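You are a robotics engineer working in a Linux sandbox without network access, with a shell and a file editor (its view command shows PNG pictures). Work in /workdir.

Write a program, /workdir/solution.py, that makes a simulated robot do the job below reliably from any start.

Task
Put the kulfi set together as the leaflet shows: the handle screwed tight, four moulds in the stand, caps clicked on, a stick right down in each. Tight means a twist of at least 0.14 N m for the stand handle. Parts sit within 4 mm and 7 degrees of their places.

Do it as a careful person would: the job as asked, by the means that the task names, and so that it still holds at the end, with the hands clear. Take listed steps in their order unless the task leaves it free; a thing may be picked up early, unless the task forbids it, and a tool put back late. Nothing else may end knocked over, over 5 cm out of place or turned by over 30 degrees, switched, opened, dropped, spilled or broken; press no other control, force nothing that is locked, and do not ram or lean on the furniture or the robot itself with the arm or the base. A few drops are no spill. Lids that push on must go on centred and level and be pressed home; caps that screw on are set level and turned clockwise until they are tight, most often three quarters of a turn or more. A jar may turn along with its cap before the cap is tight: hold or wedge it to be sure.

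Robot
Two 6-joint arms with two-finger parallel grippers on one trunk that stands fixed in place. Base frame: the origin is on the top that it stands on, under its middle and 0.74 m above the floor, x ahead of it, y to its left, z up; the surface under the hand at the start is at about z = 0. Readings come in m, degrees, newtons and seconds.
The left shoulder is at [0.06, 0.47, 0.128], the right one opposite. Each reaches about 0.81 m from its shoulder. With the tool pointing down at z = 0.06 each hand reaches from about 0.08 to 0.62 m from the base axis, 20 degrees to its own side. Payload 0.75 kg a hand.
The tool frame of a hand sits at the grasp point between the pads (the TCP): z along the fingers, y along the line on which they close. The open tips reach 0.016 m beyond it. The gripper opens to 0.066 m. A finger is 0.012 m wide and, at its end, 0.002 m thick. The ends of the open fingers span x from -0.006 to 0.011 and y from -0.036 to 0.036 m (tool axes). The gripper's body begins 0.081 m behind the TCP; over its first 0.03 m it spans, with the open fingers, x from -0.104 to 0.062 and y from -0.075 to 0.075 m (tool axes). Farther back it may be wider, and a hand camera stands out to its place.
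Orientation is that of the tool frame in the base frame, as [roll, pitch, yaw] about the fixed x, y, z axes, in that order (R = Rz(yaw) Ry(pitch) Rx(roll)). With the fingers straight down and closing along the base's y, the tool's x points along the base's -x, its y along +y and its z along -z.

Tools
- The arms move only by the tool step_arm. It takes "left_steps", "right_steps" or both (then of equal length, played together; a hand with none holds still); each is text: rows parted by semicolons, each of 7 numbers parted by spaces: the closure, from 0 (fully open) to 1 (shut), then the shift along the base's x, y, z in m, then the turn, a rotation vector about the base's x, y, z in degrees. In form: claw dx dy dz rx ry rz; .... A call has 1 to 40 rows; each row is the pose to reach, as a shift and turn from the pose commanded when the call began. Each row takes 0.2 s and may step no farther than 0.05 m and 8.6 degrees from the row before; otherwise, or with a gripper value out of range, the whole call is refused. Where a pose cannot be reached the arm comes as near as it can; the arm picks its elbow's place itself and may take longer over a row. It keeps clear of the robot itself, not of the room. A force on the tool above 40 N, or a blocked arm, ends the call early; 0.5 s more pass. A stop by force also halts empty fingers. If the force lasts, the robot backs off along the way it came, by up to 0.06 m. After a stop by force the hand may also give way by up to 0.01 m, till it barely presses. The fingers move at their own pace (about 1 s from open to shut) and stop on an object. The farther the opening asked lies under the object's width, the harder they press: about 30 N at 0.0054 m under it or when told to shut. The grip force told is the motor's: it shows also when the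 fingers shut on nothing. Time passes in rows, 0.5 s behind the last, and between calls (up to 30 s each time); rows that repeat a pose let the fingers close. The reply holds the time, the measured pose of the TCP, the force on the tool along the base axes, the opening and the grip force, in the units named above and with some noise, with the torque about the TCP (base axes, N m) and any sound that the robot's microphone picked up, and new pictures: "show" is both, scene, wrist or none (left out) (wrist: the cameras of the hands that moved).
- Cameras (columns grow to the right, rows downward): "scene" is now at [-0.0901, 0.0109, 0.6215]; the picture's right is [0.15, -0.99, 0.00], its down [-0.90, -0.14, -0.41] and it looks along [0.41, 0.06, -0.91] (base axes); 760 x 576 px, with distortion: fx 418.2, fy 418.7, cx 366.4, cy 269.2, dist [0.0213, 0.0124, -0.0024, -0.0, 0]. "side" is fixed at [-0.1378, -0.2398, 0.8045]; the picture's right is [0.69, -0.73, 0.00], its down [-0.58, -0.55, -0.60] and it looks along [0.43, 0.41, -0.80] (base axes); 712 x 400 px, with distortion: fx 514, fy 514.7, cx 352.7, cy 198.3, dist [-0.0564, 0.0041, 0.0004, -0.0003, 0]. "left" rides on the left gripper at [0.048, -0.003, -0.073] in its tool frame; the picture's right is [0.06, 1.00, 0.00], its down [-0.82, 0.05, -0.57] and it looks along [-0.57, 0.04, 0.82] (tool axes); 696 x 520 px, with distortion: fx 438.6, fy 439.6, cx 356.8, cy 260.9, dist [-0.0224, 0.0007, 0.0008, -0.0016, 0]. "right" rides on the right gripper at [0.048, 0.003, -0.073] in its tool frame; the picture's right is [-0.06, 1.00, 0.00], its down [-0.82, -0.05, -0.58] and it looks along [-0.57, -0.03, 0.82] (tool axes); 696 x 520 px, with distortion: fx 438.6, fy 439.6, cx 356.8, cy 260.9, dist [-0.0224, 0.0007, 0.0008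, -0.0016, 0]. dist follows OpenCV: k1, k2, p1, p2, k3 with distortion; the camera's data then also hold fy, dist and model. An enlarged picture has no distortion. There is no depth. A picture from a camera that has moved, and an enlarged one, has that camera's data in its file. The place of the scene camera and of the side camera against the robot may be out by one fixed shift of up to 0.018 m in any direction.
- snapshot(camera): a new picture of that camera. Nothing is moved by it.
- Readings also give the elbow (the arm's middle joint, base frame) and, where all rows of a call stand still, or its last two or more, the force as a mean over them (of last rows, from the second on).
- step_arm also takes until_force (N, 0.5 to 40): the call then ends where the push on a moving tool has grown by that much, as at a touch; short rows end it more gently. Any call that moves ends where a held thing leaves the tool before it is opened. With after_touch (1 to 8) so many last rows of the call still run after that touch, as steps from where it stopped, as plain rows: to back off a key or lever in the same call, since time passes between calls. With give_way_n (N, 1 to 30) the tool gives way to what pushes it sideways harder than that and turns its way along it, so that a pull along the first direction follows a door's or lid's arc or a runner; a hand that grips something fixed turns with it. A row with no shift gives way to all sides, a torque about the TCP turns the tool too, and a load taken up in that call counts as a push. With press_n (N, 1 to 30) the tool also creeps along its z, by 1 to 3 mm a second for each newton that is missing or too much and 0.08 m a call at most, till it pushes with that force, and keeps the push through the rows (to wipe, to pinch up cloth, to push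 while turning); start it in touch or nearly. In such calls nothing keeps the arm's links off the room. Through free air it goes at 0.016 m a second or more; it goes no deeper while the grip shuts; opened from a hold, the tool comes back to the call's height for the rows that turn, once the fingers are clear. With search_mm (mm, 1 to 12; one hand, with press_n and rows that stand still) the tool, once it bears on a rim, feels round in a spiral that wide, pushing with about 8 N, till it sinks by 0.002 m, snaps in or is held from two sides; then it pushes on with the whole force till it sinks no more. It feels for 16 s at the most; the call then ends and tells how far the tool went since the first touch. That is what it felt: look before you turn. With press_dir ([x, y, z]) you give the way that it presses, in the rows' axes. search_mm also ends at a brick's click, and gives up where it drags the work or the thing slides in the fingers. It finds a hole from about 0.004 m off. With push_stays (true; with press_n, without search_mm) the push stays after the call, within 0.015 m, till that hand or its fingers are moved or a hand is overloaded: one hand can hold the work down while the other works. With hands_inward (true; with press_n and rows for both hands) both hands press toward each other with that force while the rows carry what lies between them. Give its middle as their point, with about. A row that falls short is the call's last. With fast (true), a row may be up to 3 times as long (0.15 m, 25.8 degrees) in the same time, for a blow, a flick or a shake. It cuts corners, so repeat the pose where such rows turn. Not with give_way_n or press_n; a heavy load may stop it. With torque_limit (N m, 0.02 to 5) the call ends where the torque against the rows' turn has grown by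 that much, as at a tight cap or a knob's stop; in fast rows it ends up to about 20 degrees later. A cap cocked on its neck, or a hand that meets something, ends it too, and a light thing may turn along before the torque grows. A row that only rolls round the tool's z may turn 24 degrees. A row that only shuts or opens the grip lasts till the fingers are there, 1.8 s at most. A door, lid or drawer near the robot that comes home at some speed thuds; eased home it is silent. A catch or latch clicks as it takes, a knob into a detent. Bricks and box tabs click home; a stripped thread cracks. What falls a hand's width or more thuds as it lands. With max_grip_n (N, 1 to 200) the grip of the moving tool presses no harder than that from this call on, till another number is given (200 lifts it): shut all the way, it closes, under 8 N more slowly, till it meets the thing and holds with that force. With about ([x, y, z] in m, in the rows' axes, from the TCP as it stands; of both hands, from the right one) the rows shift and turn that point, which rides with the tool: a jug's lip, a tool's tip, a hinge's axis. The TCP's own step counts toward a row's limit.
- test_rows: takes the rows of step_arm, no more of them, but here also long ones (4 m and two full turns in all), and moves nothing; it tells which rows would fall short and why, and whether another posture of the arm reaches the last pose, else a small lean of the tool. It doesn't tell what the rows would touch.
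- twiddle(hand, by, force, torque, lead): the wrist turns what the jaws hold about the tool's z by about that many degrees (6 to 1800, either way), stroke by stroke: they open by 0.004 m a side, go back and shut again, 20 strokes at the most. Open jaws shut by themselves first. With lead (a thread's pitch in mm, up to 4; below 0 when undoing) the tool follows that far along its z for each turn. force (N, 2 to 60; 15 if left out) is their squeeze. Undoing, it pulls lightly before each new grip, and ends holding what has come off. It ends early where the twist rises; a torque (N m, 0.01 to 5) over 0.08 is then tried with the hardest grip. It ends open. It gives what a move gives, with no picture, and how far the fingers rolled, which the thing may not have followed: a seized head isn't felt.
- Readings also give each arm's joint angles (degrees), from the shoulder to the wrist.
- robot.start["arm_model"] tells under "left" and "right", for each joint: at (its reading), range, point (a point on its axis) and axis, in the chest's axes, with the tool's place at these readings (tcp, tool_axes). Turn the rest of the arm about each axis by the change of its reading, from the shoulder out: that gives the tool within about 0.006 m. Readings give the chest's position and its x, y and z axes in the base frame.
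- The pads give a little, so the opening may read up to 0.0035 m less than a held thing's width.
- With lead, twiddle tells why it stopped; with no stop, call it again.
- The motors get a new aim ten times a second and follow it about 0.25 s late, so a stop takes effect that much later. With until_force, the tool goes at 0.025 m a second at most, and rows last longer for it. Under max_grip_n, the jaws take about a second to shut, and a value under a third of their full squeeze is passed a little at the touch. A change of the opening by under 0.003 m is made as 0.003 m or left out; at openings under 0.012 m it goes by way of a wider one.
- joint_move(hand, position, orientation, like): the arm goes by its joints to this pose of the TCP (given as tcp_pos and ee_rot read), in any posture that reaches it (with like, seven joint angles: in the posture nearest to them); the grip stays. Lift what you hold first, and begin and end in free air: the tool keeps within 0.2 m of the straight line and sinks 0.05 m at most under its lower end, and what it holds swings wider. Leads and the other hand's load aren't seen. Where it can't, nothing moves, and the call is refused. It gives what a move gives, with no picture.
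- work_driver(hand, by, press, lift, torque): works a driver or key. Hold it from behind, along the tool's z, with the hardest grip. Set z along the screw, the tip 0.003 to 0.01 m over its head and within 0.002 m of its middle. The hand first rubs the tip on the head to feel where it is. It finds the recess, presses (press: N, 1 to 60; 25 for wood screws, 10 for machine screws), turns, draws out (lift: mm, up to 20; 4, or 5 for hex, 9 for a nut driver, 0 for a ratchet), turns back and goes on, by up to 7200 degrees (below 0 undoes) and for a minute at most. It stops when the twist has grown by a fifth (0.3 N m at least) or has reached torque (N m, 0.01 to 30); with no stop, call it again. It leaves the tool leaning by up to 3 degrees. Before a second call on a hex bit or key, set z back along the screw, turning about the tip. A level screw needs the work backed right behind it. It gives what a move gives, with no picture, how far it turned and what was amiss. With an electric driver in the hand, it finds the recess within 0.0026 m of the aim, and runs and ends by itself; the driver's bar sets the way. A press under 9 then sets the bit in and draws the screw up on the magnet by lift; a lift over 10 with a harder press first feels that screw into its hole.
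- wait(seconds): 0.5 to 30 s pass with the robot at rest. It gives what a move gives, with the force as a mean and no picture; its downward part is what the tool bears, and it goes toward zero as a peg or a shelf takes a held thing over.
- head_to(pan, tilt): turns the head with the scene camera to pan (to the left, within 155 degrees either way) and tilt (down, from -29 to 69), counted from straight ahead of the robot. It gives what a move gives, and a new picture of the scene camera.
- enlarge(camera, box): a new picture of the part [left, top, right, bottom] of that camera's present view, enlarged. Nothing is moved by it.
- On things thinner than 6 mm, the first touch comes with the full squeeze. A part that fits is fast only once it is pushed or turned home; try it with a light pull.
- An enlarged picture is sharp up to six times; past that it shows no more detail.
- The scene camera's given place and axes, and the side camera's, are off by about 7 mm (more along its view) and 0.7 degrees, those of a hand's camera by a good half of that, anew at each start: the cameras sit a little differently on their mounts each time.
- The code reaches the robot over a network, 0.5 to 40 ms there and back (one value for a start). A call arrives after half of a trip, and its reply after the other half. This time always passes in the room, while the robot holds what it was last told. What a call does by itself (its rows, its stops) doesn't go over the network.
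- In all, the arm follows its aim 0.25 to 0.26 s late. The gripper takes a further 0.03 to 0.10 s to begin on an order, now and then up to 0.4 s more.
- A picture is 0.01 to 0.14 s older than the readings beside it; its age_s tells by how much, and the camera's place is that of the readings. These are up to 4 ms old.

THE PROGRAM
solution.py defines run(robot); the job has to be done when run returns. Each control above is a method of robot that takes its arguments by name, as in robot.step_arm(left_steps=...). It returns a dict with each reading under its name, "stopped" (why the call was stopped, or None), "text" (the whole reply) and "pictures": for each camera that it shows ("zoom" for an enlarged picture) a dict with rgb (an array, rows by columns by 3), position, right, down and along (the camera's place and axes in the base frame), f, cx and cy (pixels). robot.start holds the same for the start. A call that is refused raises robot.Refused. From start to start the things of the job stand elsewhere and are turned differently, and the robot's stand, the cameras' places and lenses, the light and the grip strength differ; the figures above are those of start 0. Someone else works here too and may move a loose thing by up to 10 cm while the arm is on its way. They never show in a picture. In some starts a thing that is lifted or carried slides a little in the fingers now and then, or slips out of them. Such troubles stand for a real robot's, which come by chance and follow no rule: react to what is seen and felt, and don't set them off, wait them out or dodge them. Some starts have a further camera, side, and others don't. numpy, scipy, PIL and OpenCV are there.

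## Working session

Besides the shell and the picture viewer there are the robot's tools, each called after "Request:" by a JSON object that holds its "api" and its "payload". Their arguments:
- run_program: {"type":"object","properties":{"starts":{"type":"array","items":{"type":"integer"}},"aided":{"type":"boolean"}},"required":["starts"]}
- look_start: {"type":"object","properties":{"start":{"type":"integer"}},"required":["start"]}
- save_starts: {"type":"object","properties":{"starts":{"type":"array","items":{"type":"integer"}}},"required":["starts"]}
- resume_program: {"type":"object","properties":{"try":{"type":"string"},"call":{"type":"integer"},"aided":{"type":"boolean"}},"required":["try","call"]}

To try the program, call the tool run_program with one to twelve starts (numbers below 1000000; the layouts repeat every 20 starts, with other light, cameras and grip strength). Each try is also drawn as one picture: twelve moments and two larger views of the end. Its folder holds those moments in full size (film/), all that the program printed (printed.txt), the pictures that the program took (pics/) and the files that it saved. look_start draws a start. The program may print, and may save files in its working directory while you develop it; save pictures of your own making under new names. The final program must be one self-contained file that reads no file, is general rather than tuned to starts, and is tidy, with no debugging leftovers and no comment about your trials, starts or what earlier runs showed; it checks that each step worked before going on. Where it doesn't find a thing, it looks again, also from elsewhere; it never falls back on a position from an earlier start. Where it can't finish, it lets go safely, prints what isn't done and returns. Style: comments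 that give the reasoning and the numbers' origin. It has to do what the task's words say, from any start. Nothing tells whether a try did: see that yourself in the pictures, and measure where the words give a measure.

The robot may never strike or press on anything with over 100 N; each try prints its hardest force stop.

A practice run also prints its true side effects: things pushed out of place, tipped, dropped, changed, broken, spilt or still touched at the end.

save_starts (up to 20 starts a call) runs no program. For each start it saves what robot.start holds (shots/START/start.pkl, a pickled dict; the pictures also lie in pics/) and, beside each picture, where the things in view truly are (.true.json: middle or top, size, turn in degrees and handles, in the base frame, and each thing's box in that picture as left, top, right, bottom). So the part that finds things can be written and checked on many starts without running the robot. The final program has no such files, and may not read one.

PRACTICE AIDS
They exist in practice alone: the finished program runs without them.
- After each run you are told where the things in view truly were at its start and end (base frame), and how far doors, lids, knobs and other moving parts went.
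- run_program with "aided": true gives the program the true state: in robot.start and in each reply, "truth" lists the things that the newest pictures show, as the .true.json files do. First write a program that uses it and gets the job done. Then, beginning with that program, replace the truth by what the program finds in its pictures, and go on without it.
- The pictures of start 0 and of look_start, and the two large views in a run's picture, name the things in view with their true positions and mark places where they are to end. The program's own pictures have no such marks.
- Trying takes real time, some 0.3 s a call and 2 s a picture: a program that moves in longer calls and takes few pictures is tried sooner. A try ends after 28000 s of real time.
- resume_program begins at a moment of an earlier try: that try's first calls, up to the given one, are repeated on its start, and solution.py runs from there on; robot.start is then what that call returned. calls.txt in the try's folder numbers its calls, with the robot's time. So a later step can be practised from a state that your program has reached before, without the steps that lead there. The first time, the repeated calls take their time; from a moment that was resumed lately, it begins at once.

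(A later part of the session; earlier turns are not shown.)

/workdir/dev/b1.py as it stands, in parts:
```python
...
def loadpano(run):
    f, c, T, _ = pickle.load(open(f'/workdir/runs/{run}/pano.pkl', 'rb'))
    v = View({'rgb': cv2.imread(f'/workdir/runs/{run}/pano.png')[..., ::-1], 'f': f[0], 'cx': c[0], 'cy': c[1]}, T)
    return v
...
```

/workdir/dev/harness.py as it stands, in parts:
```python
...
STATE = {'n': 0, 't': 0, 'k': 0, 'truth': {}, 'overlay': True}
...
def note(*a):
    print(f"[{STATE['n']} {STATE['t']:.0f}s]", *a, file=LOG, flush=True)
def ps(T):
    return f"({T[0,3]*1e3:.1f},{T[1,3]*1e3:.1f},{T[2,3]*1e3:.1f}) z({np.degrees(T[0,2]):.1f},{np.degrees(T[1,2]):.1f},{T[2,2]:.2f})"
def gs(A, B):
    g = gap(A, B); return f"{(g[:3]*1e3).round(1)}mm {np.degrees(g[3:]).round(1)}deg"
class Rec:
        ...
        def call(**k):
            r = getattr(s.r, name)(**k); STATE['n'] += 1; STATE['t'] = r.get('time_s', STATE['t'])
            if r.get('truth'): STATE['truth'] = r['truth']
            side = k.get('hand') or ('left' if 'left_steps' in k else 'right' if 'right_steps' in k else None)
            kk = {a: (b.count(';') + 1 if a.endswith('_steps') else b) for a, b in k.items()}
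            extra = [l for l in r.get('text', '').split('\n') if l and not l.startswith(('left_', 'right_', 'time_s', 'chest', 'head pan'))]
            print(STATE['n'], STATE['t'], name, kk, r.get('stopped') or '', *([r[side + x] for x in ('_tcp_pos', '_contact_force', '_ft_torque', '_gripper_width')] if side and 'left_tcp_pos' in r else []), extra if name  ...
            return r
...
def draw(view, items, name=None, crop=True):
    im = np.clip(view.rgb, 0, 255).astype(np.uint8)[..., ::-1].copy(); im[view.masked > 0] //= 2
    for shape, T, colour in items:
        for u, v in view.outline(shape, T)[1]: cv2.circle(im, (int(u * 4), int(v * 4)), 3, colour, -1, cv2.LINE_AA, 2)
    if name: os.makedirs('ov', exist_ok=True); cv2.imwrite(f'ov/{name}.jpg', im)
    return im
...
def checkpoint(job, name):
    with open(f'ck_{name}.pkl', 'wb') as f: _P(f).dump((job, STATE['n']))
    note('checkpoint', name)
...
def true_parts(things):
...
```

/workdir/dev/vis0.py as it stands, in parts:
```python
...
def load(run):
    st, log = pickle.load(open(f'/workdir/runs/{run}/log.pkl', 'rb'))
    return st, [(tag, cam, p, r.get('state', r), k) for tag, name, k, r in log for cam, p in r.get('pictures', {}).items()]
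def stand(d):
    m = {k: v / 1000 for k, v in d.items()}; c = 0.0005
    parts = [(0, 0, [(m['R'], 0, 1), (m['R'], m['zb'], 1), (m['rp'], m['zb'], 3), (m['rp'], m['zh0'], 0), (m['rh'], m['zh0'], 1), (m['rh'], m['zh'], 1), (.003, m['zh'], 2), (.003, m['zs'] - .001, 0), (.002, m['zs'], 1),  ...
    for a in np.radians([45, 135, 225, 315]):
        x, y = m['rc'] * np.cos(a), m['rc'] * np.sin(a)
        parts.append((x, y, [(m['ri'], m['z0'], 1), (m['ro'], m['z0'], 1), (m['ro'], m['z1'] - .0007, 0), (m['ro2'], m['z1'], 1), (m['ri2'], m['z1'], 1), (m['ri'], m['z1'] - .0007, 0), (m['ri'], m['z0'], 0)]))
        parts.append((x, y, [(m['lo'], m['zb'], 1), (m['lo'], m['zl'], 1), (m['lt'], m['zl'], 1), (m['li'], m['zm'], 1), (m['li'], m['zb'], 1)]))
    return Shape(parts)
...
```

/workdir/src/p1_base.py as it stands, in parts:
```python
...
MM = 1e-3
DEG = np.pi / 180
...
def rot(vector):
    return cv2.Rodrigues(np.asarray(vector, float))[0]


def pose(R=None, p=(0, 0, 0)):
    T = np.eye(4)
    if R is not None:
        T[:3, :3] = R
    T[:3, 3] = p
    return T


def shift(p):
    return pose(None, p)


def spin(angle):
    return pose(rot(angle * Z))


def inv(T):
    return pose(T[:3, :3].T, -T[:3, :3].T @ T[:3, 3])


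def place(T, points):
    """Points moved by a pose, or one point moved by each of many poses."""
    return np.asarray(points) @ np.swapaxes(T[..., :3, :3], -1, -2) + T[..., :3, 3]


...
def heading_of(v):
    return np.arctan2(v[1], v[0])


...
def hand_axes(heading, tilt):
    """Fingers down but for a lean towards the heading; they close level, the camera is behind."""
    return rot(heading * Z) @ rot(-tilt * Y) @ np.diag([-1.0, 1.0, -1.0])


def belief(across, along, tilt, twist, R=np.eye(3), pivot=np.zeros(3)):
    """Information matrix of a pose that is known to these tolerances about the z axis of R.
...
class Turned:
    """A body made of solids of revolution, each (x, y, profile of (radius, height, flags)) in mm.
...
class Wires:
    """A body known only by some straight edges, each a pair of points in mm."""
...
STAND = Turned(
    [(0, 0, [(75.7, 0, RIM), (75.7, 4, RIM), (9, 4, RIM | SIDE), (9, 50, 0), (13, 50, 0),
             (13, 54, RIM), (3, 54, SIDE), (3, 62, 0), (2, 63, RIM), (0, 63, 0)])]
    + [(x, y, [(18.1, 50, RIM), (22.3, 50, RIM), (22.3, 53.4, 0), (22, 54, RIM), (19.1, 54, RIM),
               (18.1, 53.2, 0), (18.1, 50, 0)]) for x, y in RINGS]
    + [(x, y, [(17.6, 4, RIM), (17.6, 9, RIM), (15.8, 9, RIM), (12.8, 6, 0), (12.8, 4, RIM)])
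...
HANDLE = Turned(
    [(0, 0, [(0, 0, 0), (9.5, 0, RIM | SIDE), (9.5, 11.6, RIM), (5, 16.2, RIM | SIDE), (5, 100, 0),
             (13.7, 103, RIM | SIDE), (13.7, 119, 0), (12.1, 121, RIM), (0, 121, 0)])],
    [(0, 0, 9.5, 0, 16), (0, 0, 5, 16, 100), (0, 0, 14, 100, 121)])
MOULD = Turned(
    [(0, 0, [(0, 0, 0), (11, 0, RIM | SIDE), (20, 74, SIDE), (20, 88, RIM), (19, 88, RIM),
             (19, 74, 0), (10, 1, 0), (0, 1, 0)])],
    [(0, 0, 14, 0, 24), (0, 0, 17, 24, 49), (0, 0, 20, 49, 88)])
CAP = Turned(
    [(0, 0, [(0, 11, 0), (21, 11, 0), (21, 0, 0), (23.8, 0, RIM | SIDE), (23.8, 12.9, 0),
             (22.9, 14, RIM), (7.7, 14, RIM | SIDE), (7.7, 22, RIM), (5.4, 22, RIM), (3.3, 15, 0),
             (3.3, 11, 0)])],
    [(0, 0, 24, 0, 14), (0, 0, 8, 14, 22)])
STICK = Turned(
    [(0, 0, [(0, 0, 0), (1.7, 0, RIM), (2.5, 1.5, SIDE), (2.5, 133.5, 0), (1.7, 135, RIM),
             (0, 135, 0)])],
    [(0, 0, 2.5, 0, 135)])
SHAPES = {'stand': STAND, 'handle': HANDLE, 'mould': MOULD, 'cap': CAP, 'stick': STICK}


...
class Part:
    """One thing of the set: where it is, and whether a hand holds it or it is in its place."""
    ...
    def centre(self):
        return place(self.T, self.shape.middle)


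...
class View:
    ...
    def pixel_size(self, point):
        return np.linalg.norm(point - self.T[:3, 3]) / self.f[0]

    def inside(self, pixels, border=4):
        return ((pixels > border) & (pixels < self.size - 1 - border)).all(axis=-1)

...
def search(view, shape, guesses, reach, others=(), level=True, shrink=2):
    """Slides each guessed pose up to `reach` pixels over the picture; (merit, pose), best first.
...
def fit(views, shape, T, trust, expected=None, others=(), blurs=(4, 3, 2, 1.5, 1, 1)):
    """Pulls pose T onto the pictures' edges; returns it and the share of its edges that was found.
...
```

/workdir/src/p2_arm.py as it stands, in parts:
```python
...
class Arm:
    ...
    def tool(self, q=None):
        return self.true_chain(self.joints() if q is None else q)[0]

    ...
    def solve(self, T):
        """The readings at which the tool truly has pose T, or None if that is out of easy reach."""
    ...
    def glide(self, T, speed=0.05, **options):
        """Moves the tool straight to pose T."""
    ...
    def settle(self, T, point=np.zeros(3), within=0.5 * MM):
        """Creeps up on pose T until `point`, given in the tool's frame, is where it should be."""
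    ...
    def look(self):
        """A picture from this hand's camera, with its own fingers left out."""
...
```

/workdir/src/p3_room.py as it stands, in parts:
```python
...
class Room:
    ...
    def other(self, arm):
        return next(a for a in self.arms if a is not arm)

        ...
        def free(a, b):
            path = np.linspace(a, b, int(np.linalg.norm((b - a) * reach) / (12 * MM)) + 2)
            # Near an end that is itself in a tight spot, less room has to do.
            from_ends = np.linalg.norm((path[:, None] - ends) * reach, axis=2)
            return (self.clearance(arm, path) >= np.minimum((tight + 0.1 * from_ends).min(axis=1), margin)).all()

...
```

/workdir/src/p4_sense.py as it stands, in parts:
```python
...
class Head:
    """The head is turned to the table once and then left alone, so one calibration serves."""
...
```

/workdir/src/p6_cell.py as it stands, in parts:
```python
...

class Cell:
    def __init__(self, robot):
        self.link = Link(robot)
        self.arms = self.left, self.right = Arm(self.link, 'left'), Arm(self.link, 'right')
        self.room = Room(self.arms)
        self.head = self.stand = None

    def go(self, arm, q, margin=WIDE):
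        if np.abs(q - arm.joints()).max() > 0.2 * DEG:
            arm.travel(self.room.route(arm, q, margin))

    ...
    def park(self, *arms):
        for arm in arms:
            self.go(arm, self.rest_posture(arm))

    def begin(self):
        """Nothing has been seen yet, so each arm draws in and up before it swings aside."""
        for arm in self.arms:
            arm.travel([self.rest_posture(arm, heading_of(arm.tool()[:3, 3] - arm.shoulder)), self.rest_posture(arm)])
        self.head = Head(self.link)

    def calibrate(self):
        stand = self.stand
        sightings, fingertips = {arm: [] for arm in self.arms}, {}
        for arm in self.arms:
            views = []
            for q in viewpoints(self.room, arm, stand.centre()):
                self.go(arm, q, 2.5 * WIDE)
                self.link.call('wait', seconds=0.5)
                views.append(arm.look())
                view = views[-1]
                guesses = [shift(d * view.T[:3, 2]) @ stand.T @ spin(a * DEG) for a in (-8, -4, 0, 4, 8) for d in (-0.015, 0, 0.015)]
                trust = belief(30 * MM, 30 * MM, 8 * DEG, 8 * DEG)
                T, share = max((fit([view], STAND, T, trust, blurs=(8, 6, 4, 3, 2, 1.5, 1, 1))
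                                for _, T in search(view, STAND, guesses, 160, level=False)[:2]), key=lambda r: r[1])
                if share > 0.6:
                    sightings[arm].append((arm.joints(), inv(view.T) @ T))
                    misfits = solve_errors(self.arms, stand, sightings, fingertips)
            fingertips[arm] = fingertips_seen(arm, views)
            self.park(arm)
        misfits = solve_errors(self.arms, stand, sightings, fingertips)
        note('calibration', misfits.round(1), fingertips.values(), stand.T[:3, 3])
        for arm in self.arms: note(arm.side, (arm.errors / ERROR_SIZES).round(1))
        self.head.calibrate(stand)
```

View /workdir/m.png

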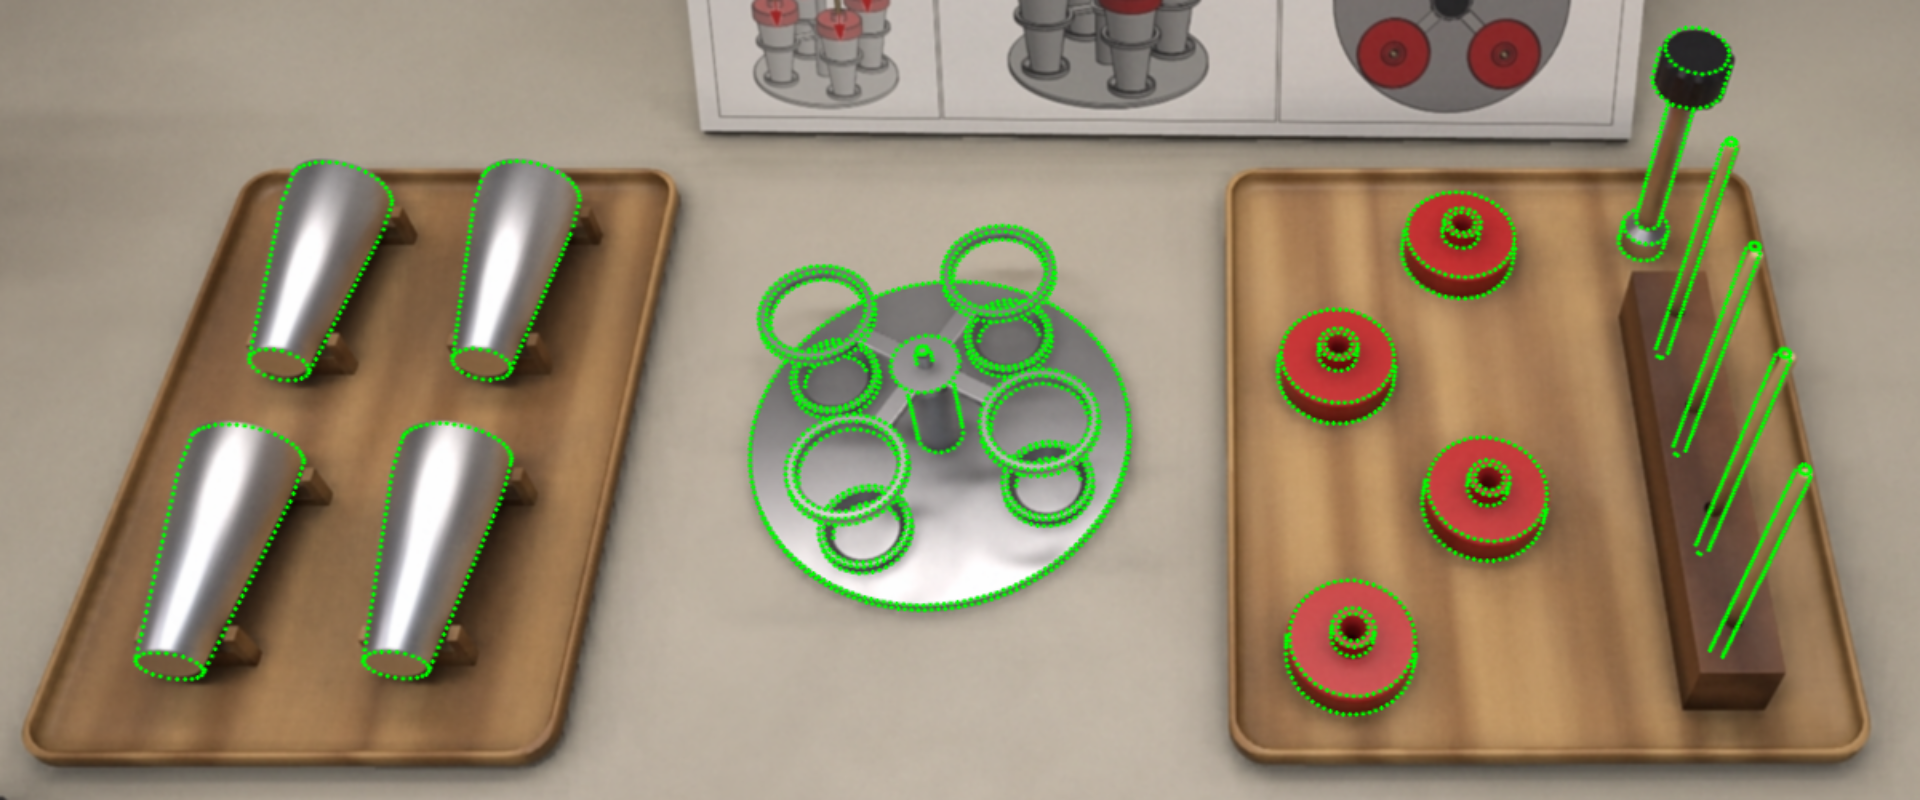

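```bash
cd /workdir; python3 - <<'E'
s=open('/workdir/src/p1_base.py').read()
s=s.replace('''SHAPES = {'stand': STAND, 'handle': HANDLE, 'mould': MOULD, 'cap': CAP, 'stick': STICK}
''','''# The block in which the sticks stand, as a row of plugs that hide their feet.
HOLES = (-67.5, -22.5, 22.5, 67.5)
RACK = Turned([(x, 0, [(15, 0, 0), (15, 32, 0), (0, 32, 0)]) for x in HOLES],
              [(x, 0, 17.5, 0, 32) for x in np.linspace(-75, 75, 11)])
SHAPES = {'stand': STAND, 'handle': HANDLE, 'mould': MOULD, 'cap': CAP, 'stick': STICK, 'rack': RACK}

# The block's top face with the sticks on it, and the lines of the leaflet, which leans 30 degrees.
RACK_LINES = Wires([[(-87, y, 32), (87, y, 32)] for y in (-15.5, 15.5)]
                   + [[(x, -15.5, 32), (x, 15.5, 32)] for x in (-87, 87)]
                   + [[(x, y, 35), (x, y, 135)] for x in HOLES for y in (-2.5, 2.5)])
LEANING = pose(rot(30 * DEG * Y))
LEAFLET_LINES = Wires(place(LEANING, [[(0, y, low), (0, y, high)] for y, low, high in (
    (-210, 0, 290), (210, 0, 290), (101, 7, 269), (0, 138, 269), (-101, 138, 269), (-50, 7, 138))]
    + [[(0, -202, z), (0, 202, z)] for z in (0, 138, 269)]))
''')
open('/workdir/src/p1_base.py','w').write(s)
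E
cat > src/p5_find.py <<'E'


# ---------------------------------------------------------------------------------------------
# Finding things on the table
# ---------------------------------------------------------------------------------------------

def turned_about(T, degrees):
    return [spin(a * DEG) @ T for a in degrees]


def lying(height, slope=0):
    """On its side along x, its foot's middle at this height and its axis rising by the slope."""
    return pose(rot((90 - slope) * DEG * Y), height * MM * Z)


UPRIGHT = shift(TRAY_FLOOR * Z)
ALL_ROUND = range(0, 360, 10)
# How each thing is laid out at first, and how else it can come to rest on the table or a tray.
LAID_OUT = {'stand': turned_about(np.eye(4), range(0, 90, 10)), 'handle': [UPRIGHT], 'cap': [UPRIGHT],
            'mould': turned_about(lying(30), range(-20, 21, 5))}
FALLEN = {
    'handle': turned_about(lying(11.5, 2.3), ALL_ROUND),
    'mould': turned_about(lying(13, 7), ALL_ROUND) + [UPRIGHT, lying(90, -90)],
    'cap': [lying(24, -90)] + turned_about(lying(25, -62), range(0, 360, 30)) + turned_about(lying(26), range(0, 360, 20)),
    'stick': turned_about(lying(4.5), range(0, 180, 4))}


def find(view, shape, rests, allowed, count=1, others=(), cue=None):
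    """The likeliest places of a shape that rests in one of these ways: (score, pose), best first.

    `allowed` tells whether a pose makes sense; `cue` marks the pixels where its middle may be.
    """
    spacing = 70 * MM if cue is None else 20 * MM
    grid = np.array(list(itertools.product(np.arange(0.08, 0.66, spacing), np.arange(-0.58, 0.59, spacing), [0])))
    reach = 0.6 * spacing / view.pixel_size(grid.mean(axis=0))
    if cue is not None:
        cue = cv2.dilate(cue.astype(np.uint8), np.ones((2 * int(reach) + 1,) * 2, np.uint8))
    guesses = []
    for rest in rests:
        middle = place(rest, shape.middle)
        pixels = view.pixels(grid + middle[2] * Z)
        keep = view.inside(pixels)
        if cue is not None:
            keep[keep] = cue[pixels[keep, 1].astype(int), pixels[keep, 0].astype(int)] > 0
        guesses += [shift(point - middle * (1, 1, 0)) @ rest for point in grid[keep]]
    found, tried = [], []
    for merit, T in search(view, shape, guesses, reach, shrink=4 if shape.size > 75 * MM else 2):
        middle = place(T, shape.middle)
        if not allowed(T) or sum(np.linalg.norm(middle - other) < 20 * MM for other in tried) >= 3:
            continue
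        tried.append(middle)
        # The rest's height and slope hold; any turn about the upright is free.
        trust = belief(10 * MM, 3 * MM, 2 * DEG, 8 * DEG, pivot=middle - T[:3, 3])
        T, share = fit([view], shape, T, trust, others=others, blurs=(6, 4, 3, 2, 1.5, 1))
        found.append((share, merit, T))
        if len(tried) >= 3 * count + 9:
            break
    best = []
    for share, merit, T in sorted(found, key=lambda item: -item[0] - item[1]):
        if all(np.linalg.norm(place(T, shape.middle) - place(other, shape.middle)) > 25 * MM for *_, other in best):
            best.append((share, merit, T))
    return best
E
cat > dev/b2.py <<'E'
from b1 import *
v = loadpano(sys.argv[1]); items = []
ok = lambda T: True
for name, shape, rests, n in [('leaflet', LEAFLET_LINES, turned_about(shift(.003 * Z), range(-15, 16, 3)), 1), ('rack', RACK_LINES, turned_about(UPRIGHT, range(-18, 19, 3)), 1)] + [(k, SHAPES[k], LAID_OUT[k], 4 if k in ('cap', 'mould') else 1) for k in LAID_OUT]:
    t = time.time(); F = find(v, shape, rests, ok, n); print(name, round(time.time() - t, 1), [(round(a, 2), round(float(b), 2), T[:2, 3].round(3).tolist()) for a, b, T in F[:n + 2]])
    items += [(shape, T, (0, 255, 0)) for *_, T in F[:n]]
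    if name == 'leaflet': L = F[0][2]; ok = lambda T: place(inv(L), T[:3, 3])[0] < 0 or abs(place(inv(L), T[:3, 3])[1]) > .25
cv2.imwrite('/workdir/m.png', cv2.resize(draw(v, items), None, fx=.6, fy=.6))
E
cd dev; python3 b2.py 006_start0 | sed 's/np.float64//g'
```

```text
leaflet 2.1 [((0.79), 0.35, [0.487, 0.027]), ((0.54), 0.22, [0.487, 0.13]), ((0.54), 0.17, [0.482, -0.077])]
rack 1.5 [((0.55), 0.18, [0.259, -0.004]), ((0.48), 0.17, [0.317, -0.001]), ((0.4), 0.15, [0.374, -0.01])]
stand 5.1 [((0.79), 0.23, [0.331, 0.114]), ((0.4), 0.09, [0.307, 0.181]), ((0.39), 0.08, [0.31, 0.128])]
handle 0.5 [((0.75), 0.22, [0.424, -0.179]), ((0.44), 0.11, [0.48, 0.022]), ((0.44), 0.09, [0.321, 0.085])]
cap 0.5 [((0.81), 0.4, [0.234, -0.046]), ((0.79), 0.4, [0.295, -0.1]), ((0.78), 0.4, [0.357, -0.045]), ((0.76), 0.36, [0.418, -0.1]), ((0.47), 0.18, [0.379, 0.167]), ((0.46), 0.18, [0.399, 0.094])]
mould 1.1 [((0.77), 0.24, [0.346, 0.293]), ((0.76), 0.24, [0.218, 0.292]), ((0.56), 0.18, [0.288, 0.131]), ((0.53), 0.19, [0.308, 0.079]), ((0.51), 0.21, [0.465, -0.01]), ((0.53), 0.18, [0.481, 0.219])]
```

```bash
cd /workdir; python3 - <<'E'
s=open('/workdir/src/p5_find.py').read()
i=s.index('def find(')
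s=s[:i]+'''def colour_cues(view):
    """Where the picture is steel, red or dark wood, judged against the table's own colour."""
    ground = view.pixels(GROUND)
    ground = ground[view.inside(ground)].astype(int)
    red, green, blue = np.moveaxis((view.rgb + 1) / np.median(view.rgb[ground[:, 1], ground[:, 0]], axis=0), 2, 0)
    return {'steel': (blue > 1.04 * red) & (green > 0.3), 'red': red > 1.7 * green,
            'dark wood': (green < 0.5) & (red > 1.25 * blue) & (red < 1.9 * green)}


def find(view, shape, rests, allowed, count=1, others=(), cue=None):
    """The likeliest places of a shape that rests in one of these ways: (share, pose), best first.

    `allowed` tells whether a pose makes sense; `cue` marks the pixels where its middle may be.
    """
    grid = GROUND if cue is not None else GROUND[(np.round(GROUND / GRID) % 3 == 0).all(axis=1)]
    reach = (0.6 if cue is not None else 1.8) * GRID / view.pixel_size(grid.mean(axis=0))
    if cue is not None:
        cue = cv2.blur(cue.astype(np.float32), (2 * int(reach) + 1,) * 2) > 0.08
    guesses = []
    for rest in rests:
        middle = place(rest, shape.middle)
        pixels = view.pixels(grid + middle[2] * Z)
        keep = view.inside(pixels)
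        if cue is not None:
            keep[keep] = cue[pixels[keep, 1].astype(int), pixels[keep, 0].astype(int)]
        guesses += filter(allowed, (shift(point - middle * (1, 1, 0)) @ rest for point in grid[keep]))
    found, tried = [], []
    for _, T in search(view, shape, guesses, reach, shrink=4 if shape.size > 100 * MM else 2):
        middle = place(T, shape.middle)
        if sum(np.linalg.norm(middle - other) < 25 * MM for other in tried) >= 3:
            continue
        tried.append(middle)
        # The rest's height and slope hold; any turn about the upright is free.
        trust = belief(10 * MM, 3 * MM, 2 * DEG, 8 * DEG, pivot=middle - T[:3, 3])
        T, share = fit([view], shape, T, trust, others=others, blurs=(6, 4, 3, 2, 1.5, 1))
        found.append((share, T))
        if len(tried) >= 4 * count + 12:
            break
    best = []
    for share, T in sorted(found, key=lambda item: -item[0]):
        if all(np.linalg.norm(place(T, shape.middle) - place(other, shape.middle)) > 25 * MM for _, other in best):
            best.append((share, T))
    return best
'''
s=s.replace("UPRIGHT = shift(","""GRID = 20 * MM
GROUND = GRID * np.array(list(itertools.product(range(4, 33), range(-30, 31), [0])))    # what the arms can reach
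UPRIGHT = shift(""")
open('/workdir/src/p5_find.py','w').write(s)
E
cat > dev/b2.py <<'E'
from b1 import *
v = loadpano(sys.argv[1]); items = []; C = colour_cues(v)
ok = lambda T: True
for name, shape, rests, n, cue in [('leaflet', LEAFLET_LINES, turned_about(shift(.003 * Z), range(-15, 16, 3)), 1, None), ('rack', RACK_LINES, turned_about(UPRIGHT, range(-18, 19, 3)), 1, C['dark wood'])] + [(k, SHAPES[k], LAID_OUT[k], 4 if k in ('cap', 'mould') else 1, {'cap': C['red'], 'mould': C['steel']}.get(k)) for k in LAID_OUT]:
    t = time.time(); F = find(v, shape, rests, ok, n, cue=cue); print(name, round(time.time() - t, 1), [(round(a, 2), T[:2, 3].round(3).tolist()) for a, T in F[:n + 2]])
    items += [(shape, T, (0, 255, 0)) for *_, T in F[:n]]
    if name == 'leaflet': L = F[0][1]; ok = lambda T: place(inv(L), T[:3, 3])[0] < 0 or abs(place(inv(L), T[:3, 3])[1]) > .25
im = draw(v, items); cv2.imwrite('/workdir/m.png', cv2.resize(np.vstack([im, np.dstack([C['steel'], C['dark wood'], C['red']]).astype(np.uint8) * 255]), None, fx=.45, fy=.45))
E
cd dev; python3 b2.py 006_start0 | sed 's/np.float64//g'
```

```text
leaflet 2.5 [((0.79), [0.487, 0.027]), ((0.57), [0.488, 0.129]), ((0.54), [0.482, -0.077])]
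rack 1.8 [((0.64), [0.302, -0.181]), ((0.5), [0.255, -0.179]), ((0.45), [0.368, -0.168])]
stand 9.1 [((0.79), [0.331, 0.114]), ((0.41), [0.307, 0.181]), ((0.4), [0.35, 0.044])]
handle 0.4 [((0.75), [0.425, -0.18]), ((0.51), [0.517, 0.16]), ((0.45), [0.48, 0.023])]
cap 0.5 [((0.81), [0.234, -0.046]), ((0.79), [0.295, -0.101]), ((0.78), [0.357, -0.045]), ((0.76), [0.418, -0.1]), ((0.45), [0.211, -0.025]), ((0.35), [0.203, -0.05])]
mould 3.2 [((0.77), [0.346, 0.293]), ((0.76), [0.218, 0.292]), ((0.76), [0.345, 0.372]), ((0.74), [0.218, 0.372]), ((0.55), [0.309, 0.079]), ((0.52), [0.465, -0.01])]
```

View /workdir/m.png

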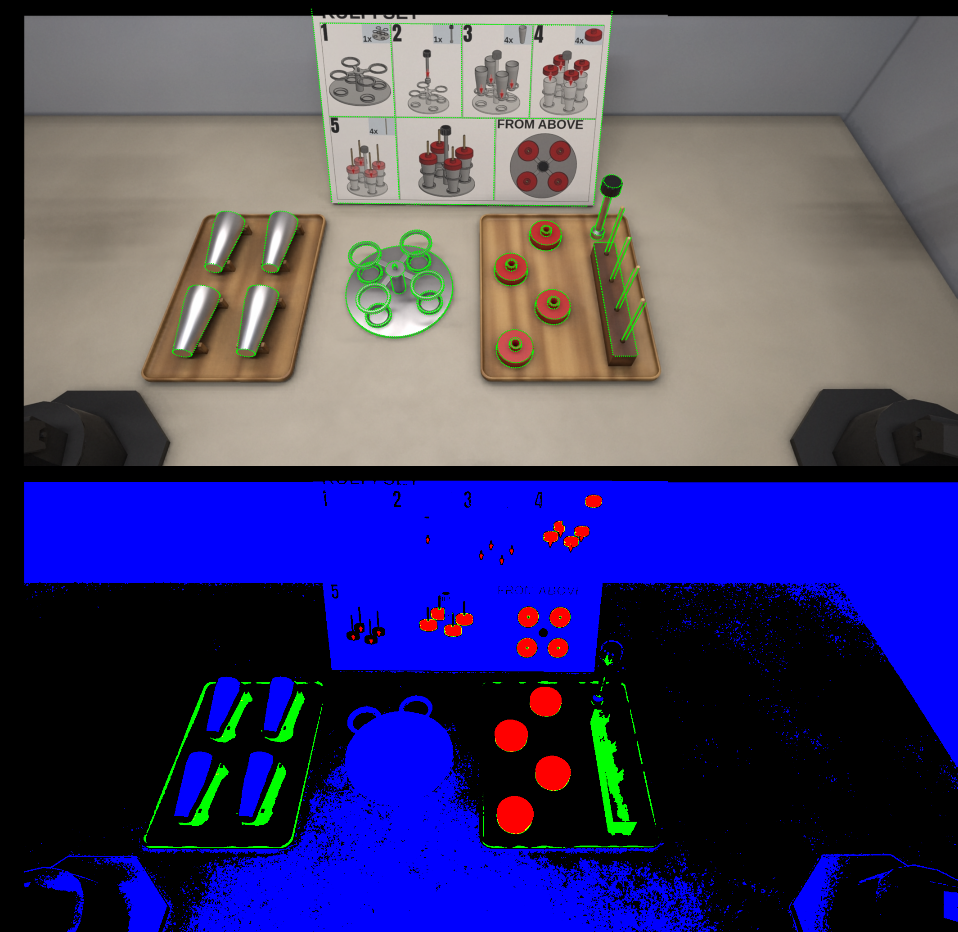

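```bash
cd /workdir; sed -i 's/blue > 1.04 \* red/blue > 1.07 * red/' src/p5_find.py; python3 - <<'E'
s=open('/workdir/src/p6_cell.py').read()
s=s.replace('''    def calibrate(self):
''','''    def survey(self):
        """Checks each loose thing against a new picture of the table, and seeks those that are gone."""
        room, view = self.room, self.head.panorama()
        cues = colour_cues(view)
        share, leaflet = find(view, LEAFLET_LINES, turned_about(shift(3 * MM * Z), range(-18, 19, 3)), lambda T: True)[0]
        note('leaflet', share, ps(leaflet))
        room.fixtures['leaflet'] = leaflet @ LEANING @ shift([0.02, 0, 0.15]), np.array([0.022, 0.212, 0.155])

        def allowed(T):
            behind, aside, _ = place(inv(leaflet), T[:3, 3])
            return behind < 0 or abs(aside) > 0.22

        known, room.parts = room.parts, [part for part in room.parts if part.arm or part.seat is not None]
        for kind, count in COUNTS.items():
            shape = SHAPES[kind]
            lines = RACK_LINES if kind == 'rack' else shape
            for part in known:
                if part.kind == kind and part not in room.parts and self.confirm(view, part, lines):
                    room.parts.append(part)
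            if kind == 'stick':
                for hole in HOLES if room.all('rack') else ():
                    part = Part(kind, room.all('rack')[0].T @ shift(hole * MM * X))
                    if not self.taken(part) and self.confirm(view, part, lines):
                        room.parts.append(part)
            for rests in (LAID_OUT, FALLEN):
                missing = count - len(room.all(kind))
                if missing and kind in rests:
                    for share, T in find(view, lines, rests[kind], allowed, count, cue=cues.get(COLOURS.get(kind))):
                        note('found', kind, round(share, 2), ps(T))
                        part = Part(kind, T)
                        if share > SURE[kind] and len(room.all(kind)) < count and not self.taken(part):
                            room.parts.append(part)
        self.stand = next(iter(room.all('stand')), None)
        for i, mould in enumerate(room.all('mould')):
            if abs(mould.centre()[2] - 30 * MM) < 3 * MM and abs(mould.T[2, 2]) < 0.06:
                level = shift(mould.T[:3, 3] * (1, 1, 0)) @ spin(heading_of(mould.T[:3, 2]))
                for along, half_width in ((13.5, 25), (78.5, 32)):
                    room.fixtures['cradle', i, along] = level @ shift(along * MM * X), np.array([3, half_width, 26]) * MM

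    def taken(self, part):
        return any(np.linalg.norm(other.centre() - part.centre()) < 20 * MM for other in self.room.parts)

    def confirm(self, view, part, lines):
        guesses = search(view, lines, [part.T], 4 if part.kind == 'stick' else 45, self.room.parts)
        if not guesses:
            return False
        trust = belief(2 * MM if part.kind == 'stick' else 10 * MM, 2 * MM, 2 * DEG, 5 * DEG)
        T, share = fit([view], lines, guesses[0][1], trust, others=self.room.parts)
        note('confirm', part.kind, round(share, 2), gs(part.T, T))
        if share > SURE[part.kind]:
            part.T = T
        return share > SURE[part.kind]

    def calibrate(self):
''')
s=s.replace('''class Cell:''','''COUNTS = {'stand': 1, 'rack': 1, 'handle': 1, 'mould': 4, 'cap': 4, 'stick': 4}
COLOURS = {'stand': 'steel', 'mould': 'steel', 'cap': 'red', 'rack': 'dark wood'}
SURE = {'stand': 0.6, 'rack': 0.5, 'handle': 0.62, 'mould': 0.64, 'cap': 0.6, 'stick': 0.55}


class Cell:''')
open('/workdir/src/p6_cell.py','w').write(s)
s=open('/workdir/src/p5_find.py').read()
s=s.replace("""'cap': [UPRIGHT],
""","""'cap': [UPRIGHT],
            'rack': turned_about(UPRIGHT, range(-18, 19, 3)),
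""")
open('/workdir/src/p5_find.py','w').write(s)
s=open('/workdir/dev/harness.py').read()
s+='''
_pano = Head.panorama
def _panorama(self):
    v = _pano(self); n = STATE['n']
    cv2.imwrite(f'pano{n}.png', np.clip(v.rgb[..., ::-1], 0, 255).astype(np.uint8)); pickle.dump((v.f, v.c, v.T), open(f'pano{n}.pkl', 'wb'))
    return v
Head.panorama = _panorama
def compare(c):
    c.link.call('snapshot', camera='scene')
    out = []
    for t in true_parts(STATE['truth']):
        P = c.room.all(t.kind)
        d = min(([round(x * 1e3) for x in p.centre() - t.centre()] for p in P), key=np.linalg.norm) if P else None
        out.append(f'{t.kind}{d}')
    note('vs truth', ' '.join(out), {k: len(c.room.all(k)) for k in COUNTS})
'''
open('/workdir/dev/harness.py','w').write(s)
E
cat > solution.py <<'E'
import sys; sys.path.insert(0, '/workdir/dev')
import harness as H
from harness import *
def run(robot):
    robot = Rec(robot); t0 = time.time()
    c = Cell(robot); c.begin(); c.survey(); compare(c)
    t = time.process_time(); T0 = c.head.whole.T.copy()
    c.calibrate()
    note('cpu', time.process_time() - t, 'head', gs(T0, c.head.whole.T))
    c.survey(); compare(c)
    checkpoint(c, 'cal'); note('real', time.time() - t0)
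    for arm in c.arms:
        for k in range(2):
            T = pose(hand_axes(heading_of(c.stand.centre() - arm.shoulder) + 0.2 * k, (40 + 15 * k) * DEG), c.stand.centre() + [-0.03, 0.05 * np.sign(arm.shoulder[1]), 0.12 - 0.02 * k])
            c.go(arm, arm.solve(T)); note('after go', gs(T, arm.tool()))
            n = STATE['n']; arm.settle(T); note('settled', STATE['n'] - n, gs(T, arm.tool()))
            v = arm.look(); S, share = H.fit([v], STAND, c.stand.T, belief(.01, .01, .1, .1)); note('stand seen', gs(c.stand.T, S), share)
            T = shift([0, 0, -0.02]) @ T; arm.glide(T); note('after glide', gs(T, arm.tool()))
            n = STATE['n']; arm.settle(T); note('settled', STATE['n'] - n, gs(T, arm.tool()))
        c.park(arm)
E
cat > dev/t1.py <<'E'
from b1 import *
import harness
harness.LOG = sys.stdout
class R: start = pickle.load(open('/workdir/shots/0/start.pkl', 'rb'))
c = Cell(R()); v = loadpano('006_start0')
class Hd:
    def panorama(s): return v
c.head = Hd(); t = time.time(); c.survey(); print(time.time() - t, [p.kind for p in c.room.parts]); c.survey()
E
cd dev; python3 t1.py | cut -c1-110 | grep -v 'found.* 0\.[1234]'
```

```text
[0 0s] leaflet 0.7872073463106275 (486.8,27.4,1.9) z(-0.3,0.1,1.00)
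[0 0s] found stand 0.79 (330.9,113.9,-5.0) z(-0.2,-0.1,1.00)
[0 0s] found rack 0.64 (302.1,-181.0,-2.2) z(-1.4,-0.7,1.00)
[0 0s] found rack 0.5 (255.1,-179.1,0.7) z(1.0,-2.6,1.00)
[0 0s] found handle 0.75 (424.7,-179.6,2.3) z(-0.7,-0.1,1.00)
[0 0s] found handle 0.51 (517.3,160.1,3.6) z(-0.2,1.4,1.00)
[0 0s] found mould 0.77 (345.6,293.0,28.3) z(57.3,0.4,-0.00)
[0 0s] found mould 0.76 (218.0,292.4,27.5) z(57.3,0.6,-0.01)
[0 0s] found mould 0.76 (345.4,372.5,28.5) z(57.3,0.9,-0.01)
[0 0s] found mould 0.74 (217.7,372.2,27.6) z(57.3,0.6,-0.00)
[0 0s] found mould 0.55 (308.9,79.4,29.2) z(56.6,9.0,0.02)
[0 0s] found mould 0.52 (464.9,-10.0,29.5) z(57.2,3.3,0.03)
[0 0s] found mould 0.52 (183.1,396.5,28.7) z(57.1,-4.3,0.01)
[0 0s] found mould 0.5 (467.4,109.7,28.9) z(57.2,3.2,0.01)
[0 0s] found cap 0.81 (233.7,-46.2,2.6) z(-0.9,-0.1,1.00)
[0 0s] found cap 0.79 (295.4,-100.5,2.8) z(-1.1,0.3,1.00)
[0 0s] found cap 0.78 (356.7,-45.5,3.3) z(-1.7,-0.2,1.00)
[0 0s] found cap 0.76 (418.3,-99.7,3.5) z(-1.6,0.1,1.00)
[0 0s] confirm stick 0.69 [ 1.7 -0.5  0.1]mm [-0.6  0.5 -0.1]deg
[0 0s] confirm stick 0.72 [ 1.6 -1.   0.1]mm [ 0.5 -0.1  0.1]deg
[0 0s] confirm stick 0.72 [-3.   1.2  0.1]mm [0.1 0.3 0. ]deg
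[0 0s] confirm stick 0.73 [ 1.  -1.2 -0.1]mm [-0.7  0.  -0.1]deg
17.78082036972046 ['stand', 'rack', 'handle', 'mould', 'mould', 'mould', 'mould', 'cap', 'cap', 'cap', 'cap', 
[0 0s] leaflet 0.7872073463106275 (486.8,27.4,1.9) z(-0.3,0.1,1.00)
[0 0s] confirm stand 0.79 [ 0.2  0.1 -0.3]mm [ 0. -0. -0.]deg
[0 0s] confirm rack 0.64 [ 1.7 -0.9 -2.5]mm [-0.3 -0.4  0.1]deg
[0 0s] confirm handle 0.75 [ 0.3 -0.1 -0.4]mm [0. 0. 0.]deg
[0 0s] confirm mould 0.77 [ 0.5  0.3 -0.7]mm [-0.  0.  0.]deg
[0 0s] confirm mould 0.76 [ 0.5  0.4 -0.8]mm [-0.  0.  0.]deg
[0 0s] confirm mould 0.76 [ 0.6  0.4 -0.5]mm [-0.   0.3  0.1]deg
[0 0s] confirm mould 0.75 [ 0.4  0.5 -0.8]mm [ 0. -0. -0.]deg
[0 0s] confirm cap 0.81 [ 0.3 -0.  -0.5]mm [ 0.  -0.3  0. ]deg
[0 0s] confirm cap 0.8 [ 0.4 -0.1 -0.5]mm [-0.1 -0.3 -0. ]deg
[0 0s] confirm cap 0.78 [ 0.4 -0.  -0.4]mm [ 0.  -0.6 -0. ]deg
[0 0s] confirm cap 0.76 [ 0.4 -0.1 -0.3]mm [-0.  -0.5  0. ]deg
[0 0s] confirm stick 0.69 [-0.1 -0.1  0.1]mm [-0.  0. -0.]deg
[0 0s] confirm stick 0.72 [0. 0. 0.]mm [ 0. -0.  0.]deg
[0 0s] confirm stick 0.71 [-0. -0.  0.]mm [-0.  0. -0.]deg
[0 0s] confirm stick 0.73 [-0.1 -0.1  0. ]mm [-0.1  0.  -0. ]deg
```

```bash
cd /workdir; python3 - <<'E'
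s=open('/workdir/src/p6_cell.py').read()
s=s.replace('''        stand = self.stand
        sightings,''','''        stand = self.stand
        stand.T = on_table(stand.T)
        sightings,''')
open('/workdir/src/p6_cell.py','w').write(s)
s=open('/workdir/src/p5_find.py').read()
s=s.replace('''def lying(''','''def on_table(T):
    """The same place and turn, but level and on the table top."""
    return shift(T[:3, 3] * (1, 1, 0)) @ spin(heading_of(T[:3, 0]))


def lying(''')
open('/workdir/src/p5_find.py','w').write(s)
E
```

```text
(no output)
```

Request:
{"api": "run_program", "payload": {"starts": [0,9], "aided": true}}

```text
start 0: the program crashed; ended at 202 s after 116 calls; force stops 0; side effects: none; picture: runs/007_start0/film.png
truly, at the start (base frame, m): kulfi stand middle [0.313, 0.115, 0.032], turned -74.0 degrees; kulfi mould middle [0.246, 0.375, 0.03], turned -90.0 degrees; kulfi stick middle [0.215, -0.18, 0.072], turned -90.0 degrees; kulfi mould middle [0.246, 0.295, 0.03], turned -90.0 degrees; kulfi stick middle [0.259, -0.182, 0.072], turned -90.0 degrees; kulfi mould middle [0.374, 0.375, 0.03], turned -90.0 degrees; kulfi stick middle [0.303, -0.18, 0.072], turned -90.0 degrees; kulfi mould middle [0.374, 0.295, 0.03], turned -90.0 degrees; kulfi stick middle [0.35, -0.18, 0.072], turned -90.0 degrees; mould cap middle [0.217, -0.045, 0.015], turned -90.0 degrees; mould cap middle [0.279, -0.1, 0.015], turned -90.0 degrees; mould cap middle [0.341, -0.045, 0.015], turned -90.0 degrees; mould cap middle [0.403, -0.1, 0.015], turned -90.0 degrees; stand handle middle [0.408, -0.18, 0.065], turned -90.0 degrees; cap tray middle [0.31, -0.115, 0.018], turned -90.0 degrees; mould tray middle [0.31, 0.335, 0.013], turned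 -90.0 degrees
truly, at the end (base frame, m): kulfi stand middle [0.313, 0.115, 0.032], turned -74.0 degrees; kulfi mould middle [0.246, 0.375, 0.03], turned -90.0 degrees; kulfi stick middle [0.215, -0.18, 0.072], turned -90.0 degrees; kulfi mould middle [0.246, 0.295, 0.03], turned -90.0 degrees; kulfi stick middle [0.259, -0.182, 0.072], turned -90.0 degrees; kulfi mould middle [0.374, 0.375, 0.03], turned -90.0 degrees; kulfi stick middle [0.303, -0.18, 0.072], turned -90.0 degrees; kulfi mould middle [0.374, 0.295, 0.03], turned -90.0 degrees; kulfi stick middle [0.35, -0.18, 0.072], turned -90.0 degrees; mould cap middle [0.217, -0.045, 0.015], turned -90.0 degrees; mould cap middle [0.279, -0.1, 0.015], turned -90.0 degrees; mould cap middle [0.341, -0.045, 0.015], turned -90.0 degrees; mould cap middle [0.403, -0.1, 0.015], turned -90.0 degrees; stand handle middle [0.408, -0.18, 0.065], turned -90.0 degrees; cap tray middle [0.31, -0.115, 0.018], turned -90.0 degrees; kulfi leaflet middle [0.566, 0.026, 0.133], turned -91.0 degrees
Traceback (most recent call last):
  File "solution.py", line 18, in run
    T = shift([0, 0, -0.02]) @ T; arm.glide(T); note('after glide', gs(T, arm.tool()))
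                                  ~~~~~~~~~^^^
  File "/workdir/src/p2_arm.py", line 227, in glide
    raise Trouble(f'the {self.side} arm cannot go straight to {T[:3, 3].round(3)}')
harness.Trouble: the right arm cannot go straight to [0.281 0.066 0.111]

start 9: the program crashed; ended at 200 s after 114 calls; force stops 0; side effects: none; picture: runs/007_start9/film.png
truly, at the start (base frame, m): kulfi stand middle [0.364, 0.1, 0.032], turned -88.0 degrees; kulfi mould middle [0.298, 0.374, 0.03], turned -102.0 degrees; kulfi stick middle [0.265, -0.18, 0.072], turned -90.0 degrees; kulfi mould middle [0.281, 0.296, 0.03], turned -102.0 degrees; kulfi stick middle [0.309, -0.182, 0.072], turned -90.0 degrees; kulfi mould middle [0.423, 0.348, 0.03], turned -102.0 degrees; kulfi stick middle [0.353, -0.18, 0.072], turned -90.0 degrees; kulfi mould middle [0.406, 0.269, 0.03], turned -102.0 degrees; kulfi stick middle [0.4, -0.18, 0.072], turned -90.0 degrees; mould cap middle [0.267, -0.045, 0.015], turned -90.0 degrees; mould cap middle [0.329, -0.1, 0.015], turned -90.0 degrees; mould cap middle [0.391, -0.045, 0.015], turned -90.0 degrees; mould cap middle [0.453, -0.1, 0.015], turned -90.0 degrees; stand handle middle [0.458, -0.18, 0.065], turned -90.0 degrees; cap tray middle [0.36, -0.115, 0.018], turned -90.0 degrees; mould tray middle [0.352, 0.322, 0.013], turned -102.0 degrees
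truly, at the end (base frame, m): kulfi stand middle [0.364, 0.1, 0.032], turned -88.0 degrees; kulfi mould middle [0.298, 0.374, 0.03], turned -102.0 degrees; kulfi stick middle [0.265, -0.18, 0.072], turned -90.0 degrees; kulfi mould middle [0.281, 0.296, 0.03], turned -102.0 degrees; kulfi stick middle [0.309, -0.182, 0.072], turned -90.0 degrees; kulfi mould middle [0.423, 0.348, 0.03], turned -102.0 degrees; kulfi stick middle [0.353, -0.18, 0.072], turned -90.0 degrees; kulfi mould middle [0.406, 0.269, 0.03], turned -102.0 degrees; kulfi stick middle [0.4, -0.18, 0.072], turned -90.0 degrees; mould cap middle [0.267, -0.045, 0.015], turned -90.0 degrees; mould cap middle [0.329, -0.1, 0.015], turned -90.0 degrees; mould cap middle [0.391, -0.045, 0.015], turned -90.0 degrees; mould cap middle [0.453, -0.1, 0.015], turned -90.0 degrees; stand handle middle [0.458, -0.18, 0.065], turned -90.0 degrees; cap tray middle [0.36, -0.115, 0.018], turned -90.0 degrees; kulfi leaflet middle [0.623, -0.002, 0.133], turned -91.0 degrees
Traceback (most recent call last):
  File "solution.py", line 18, in run
    T = shift([0, 0, -0.02]) @ T; arm.glide(T); note('after glide', gs(T, arm.tool()))
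                                  ~~~~~~~~~^^^
  File "/workdir/src/p2_arm.py", line 227, in glide
    raise Trouble(f'the {self.side} arm cannot go straight to {T[:3, 3].round(3)}')
harness.Trouble: the right arm cannot go straight to [0.338 0.049 0.111]
```

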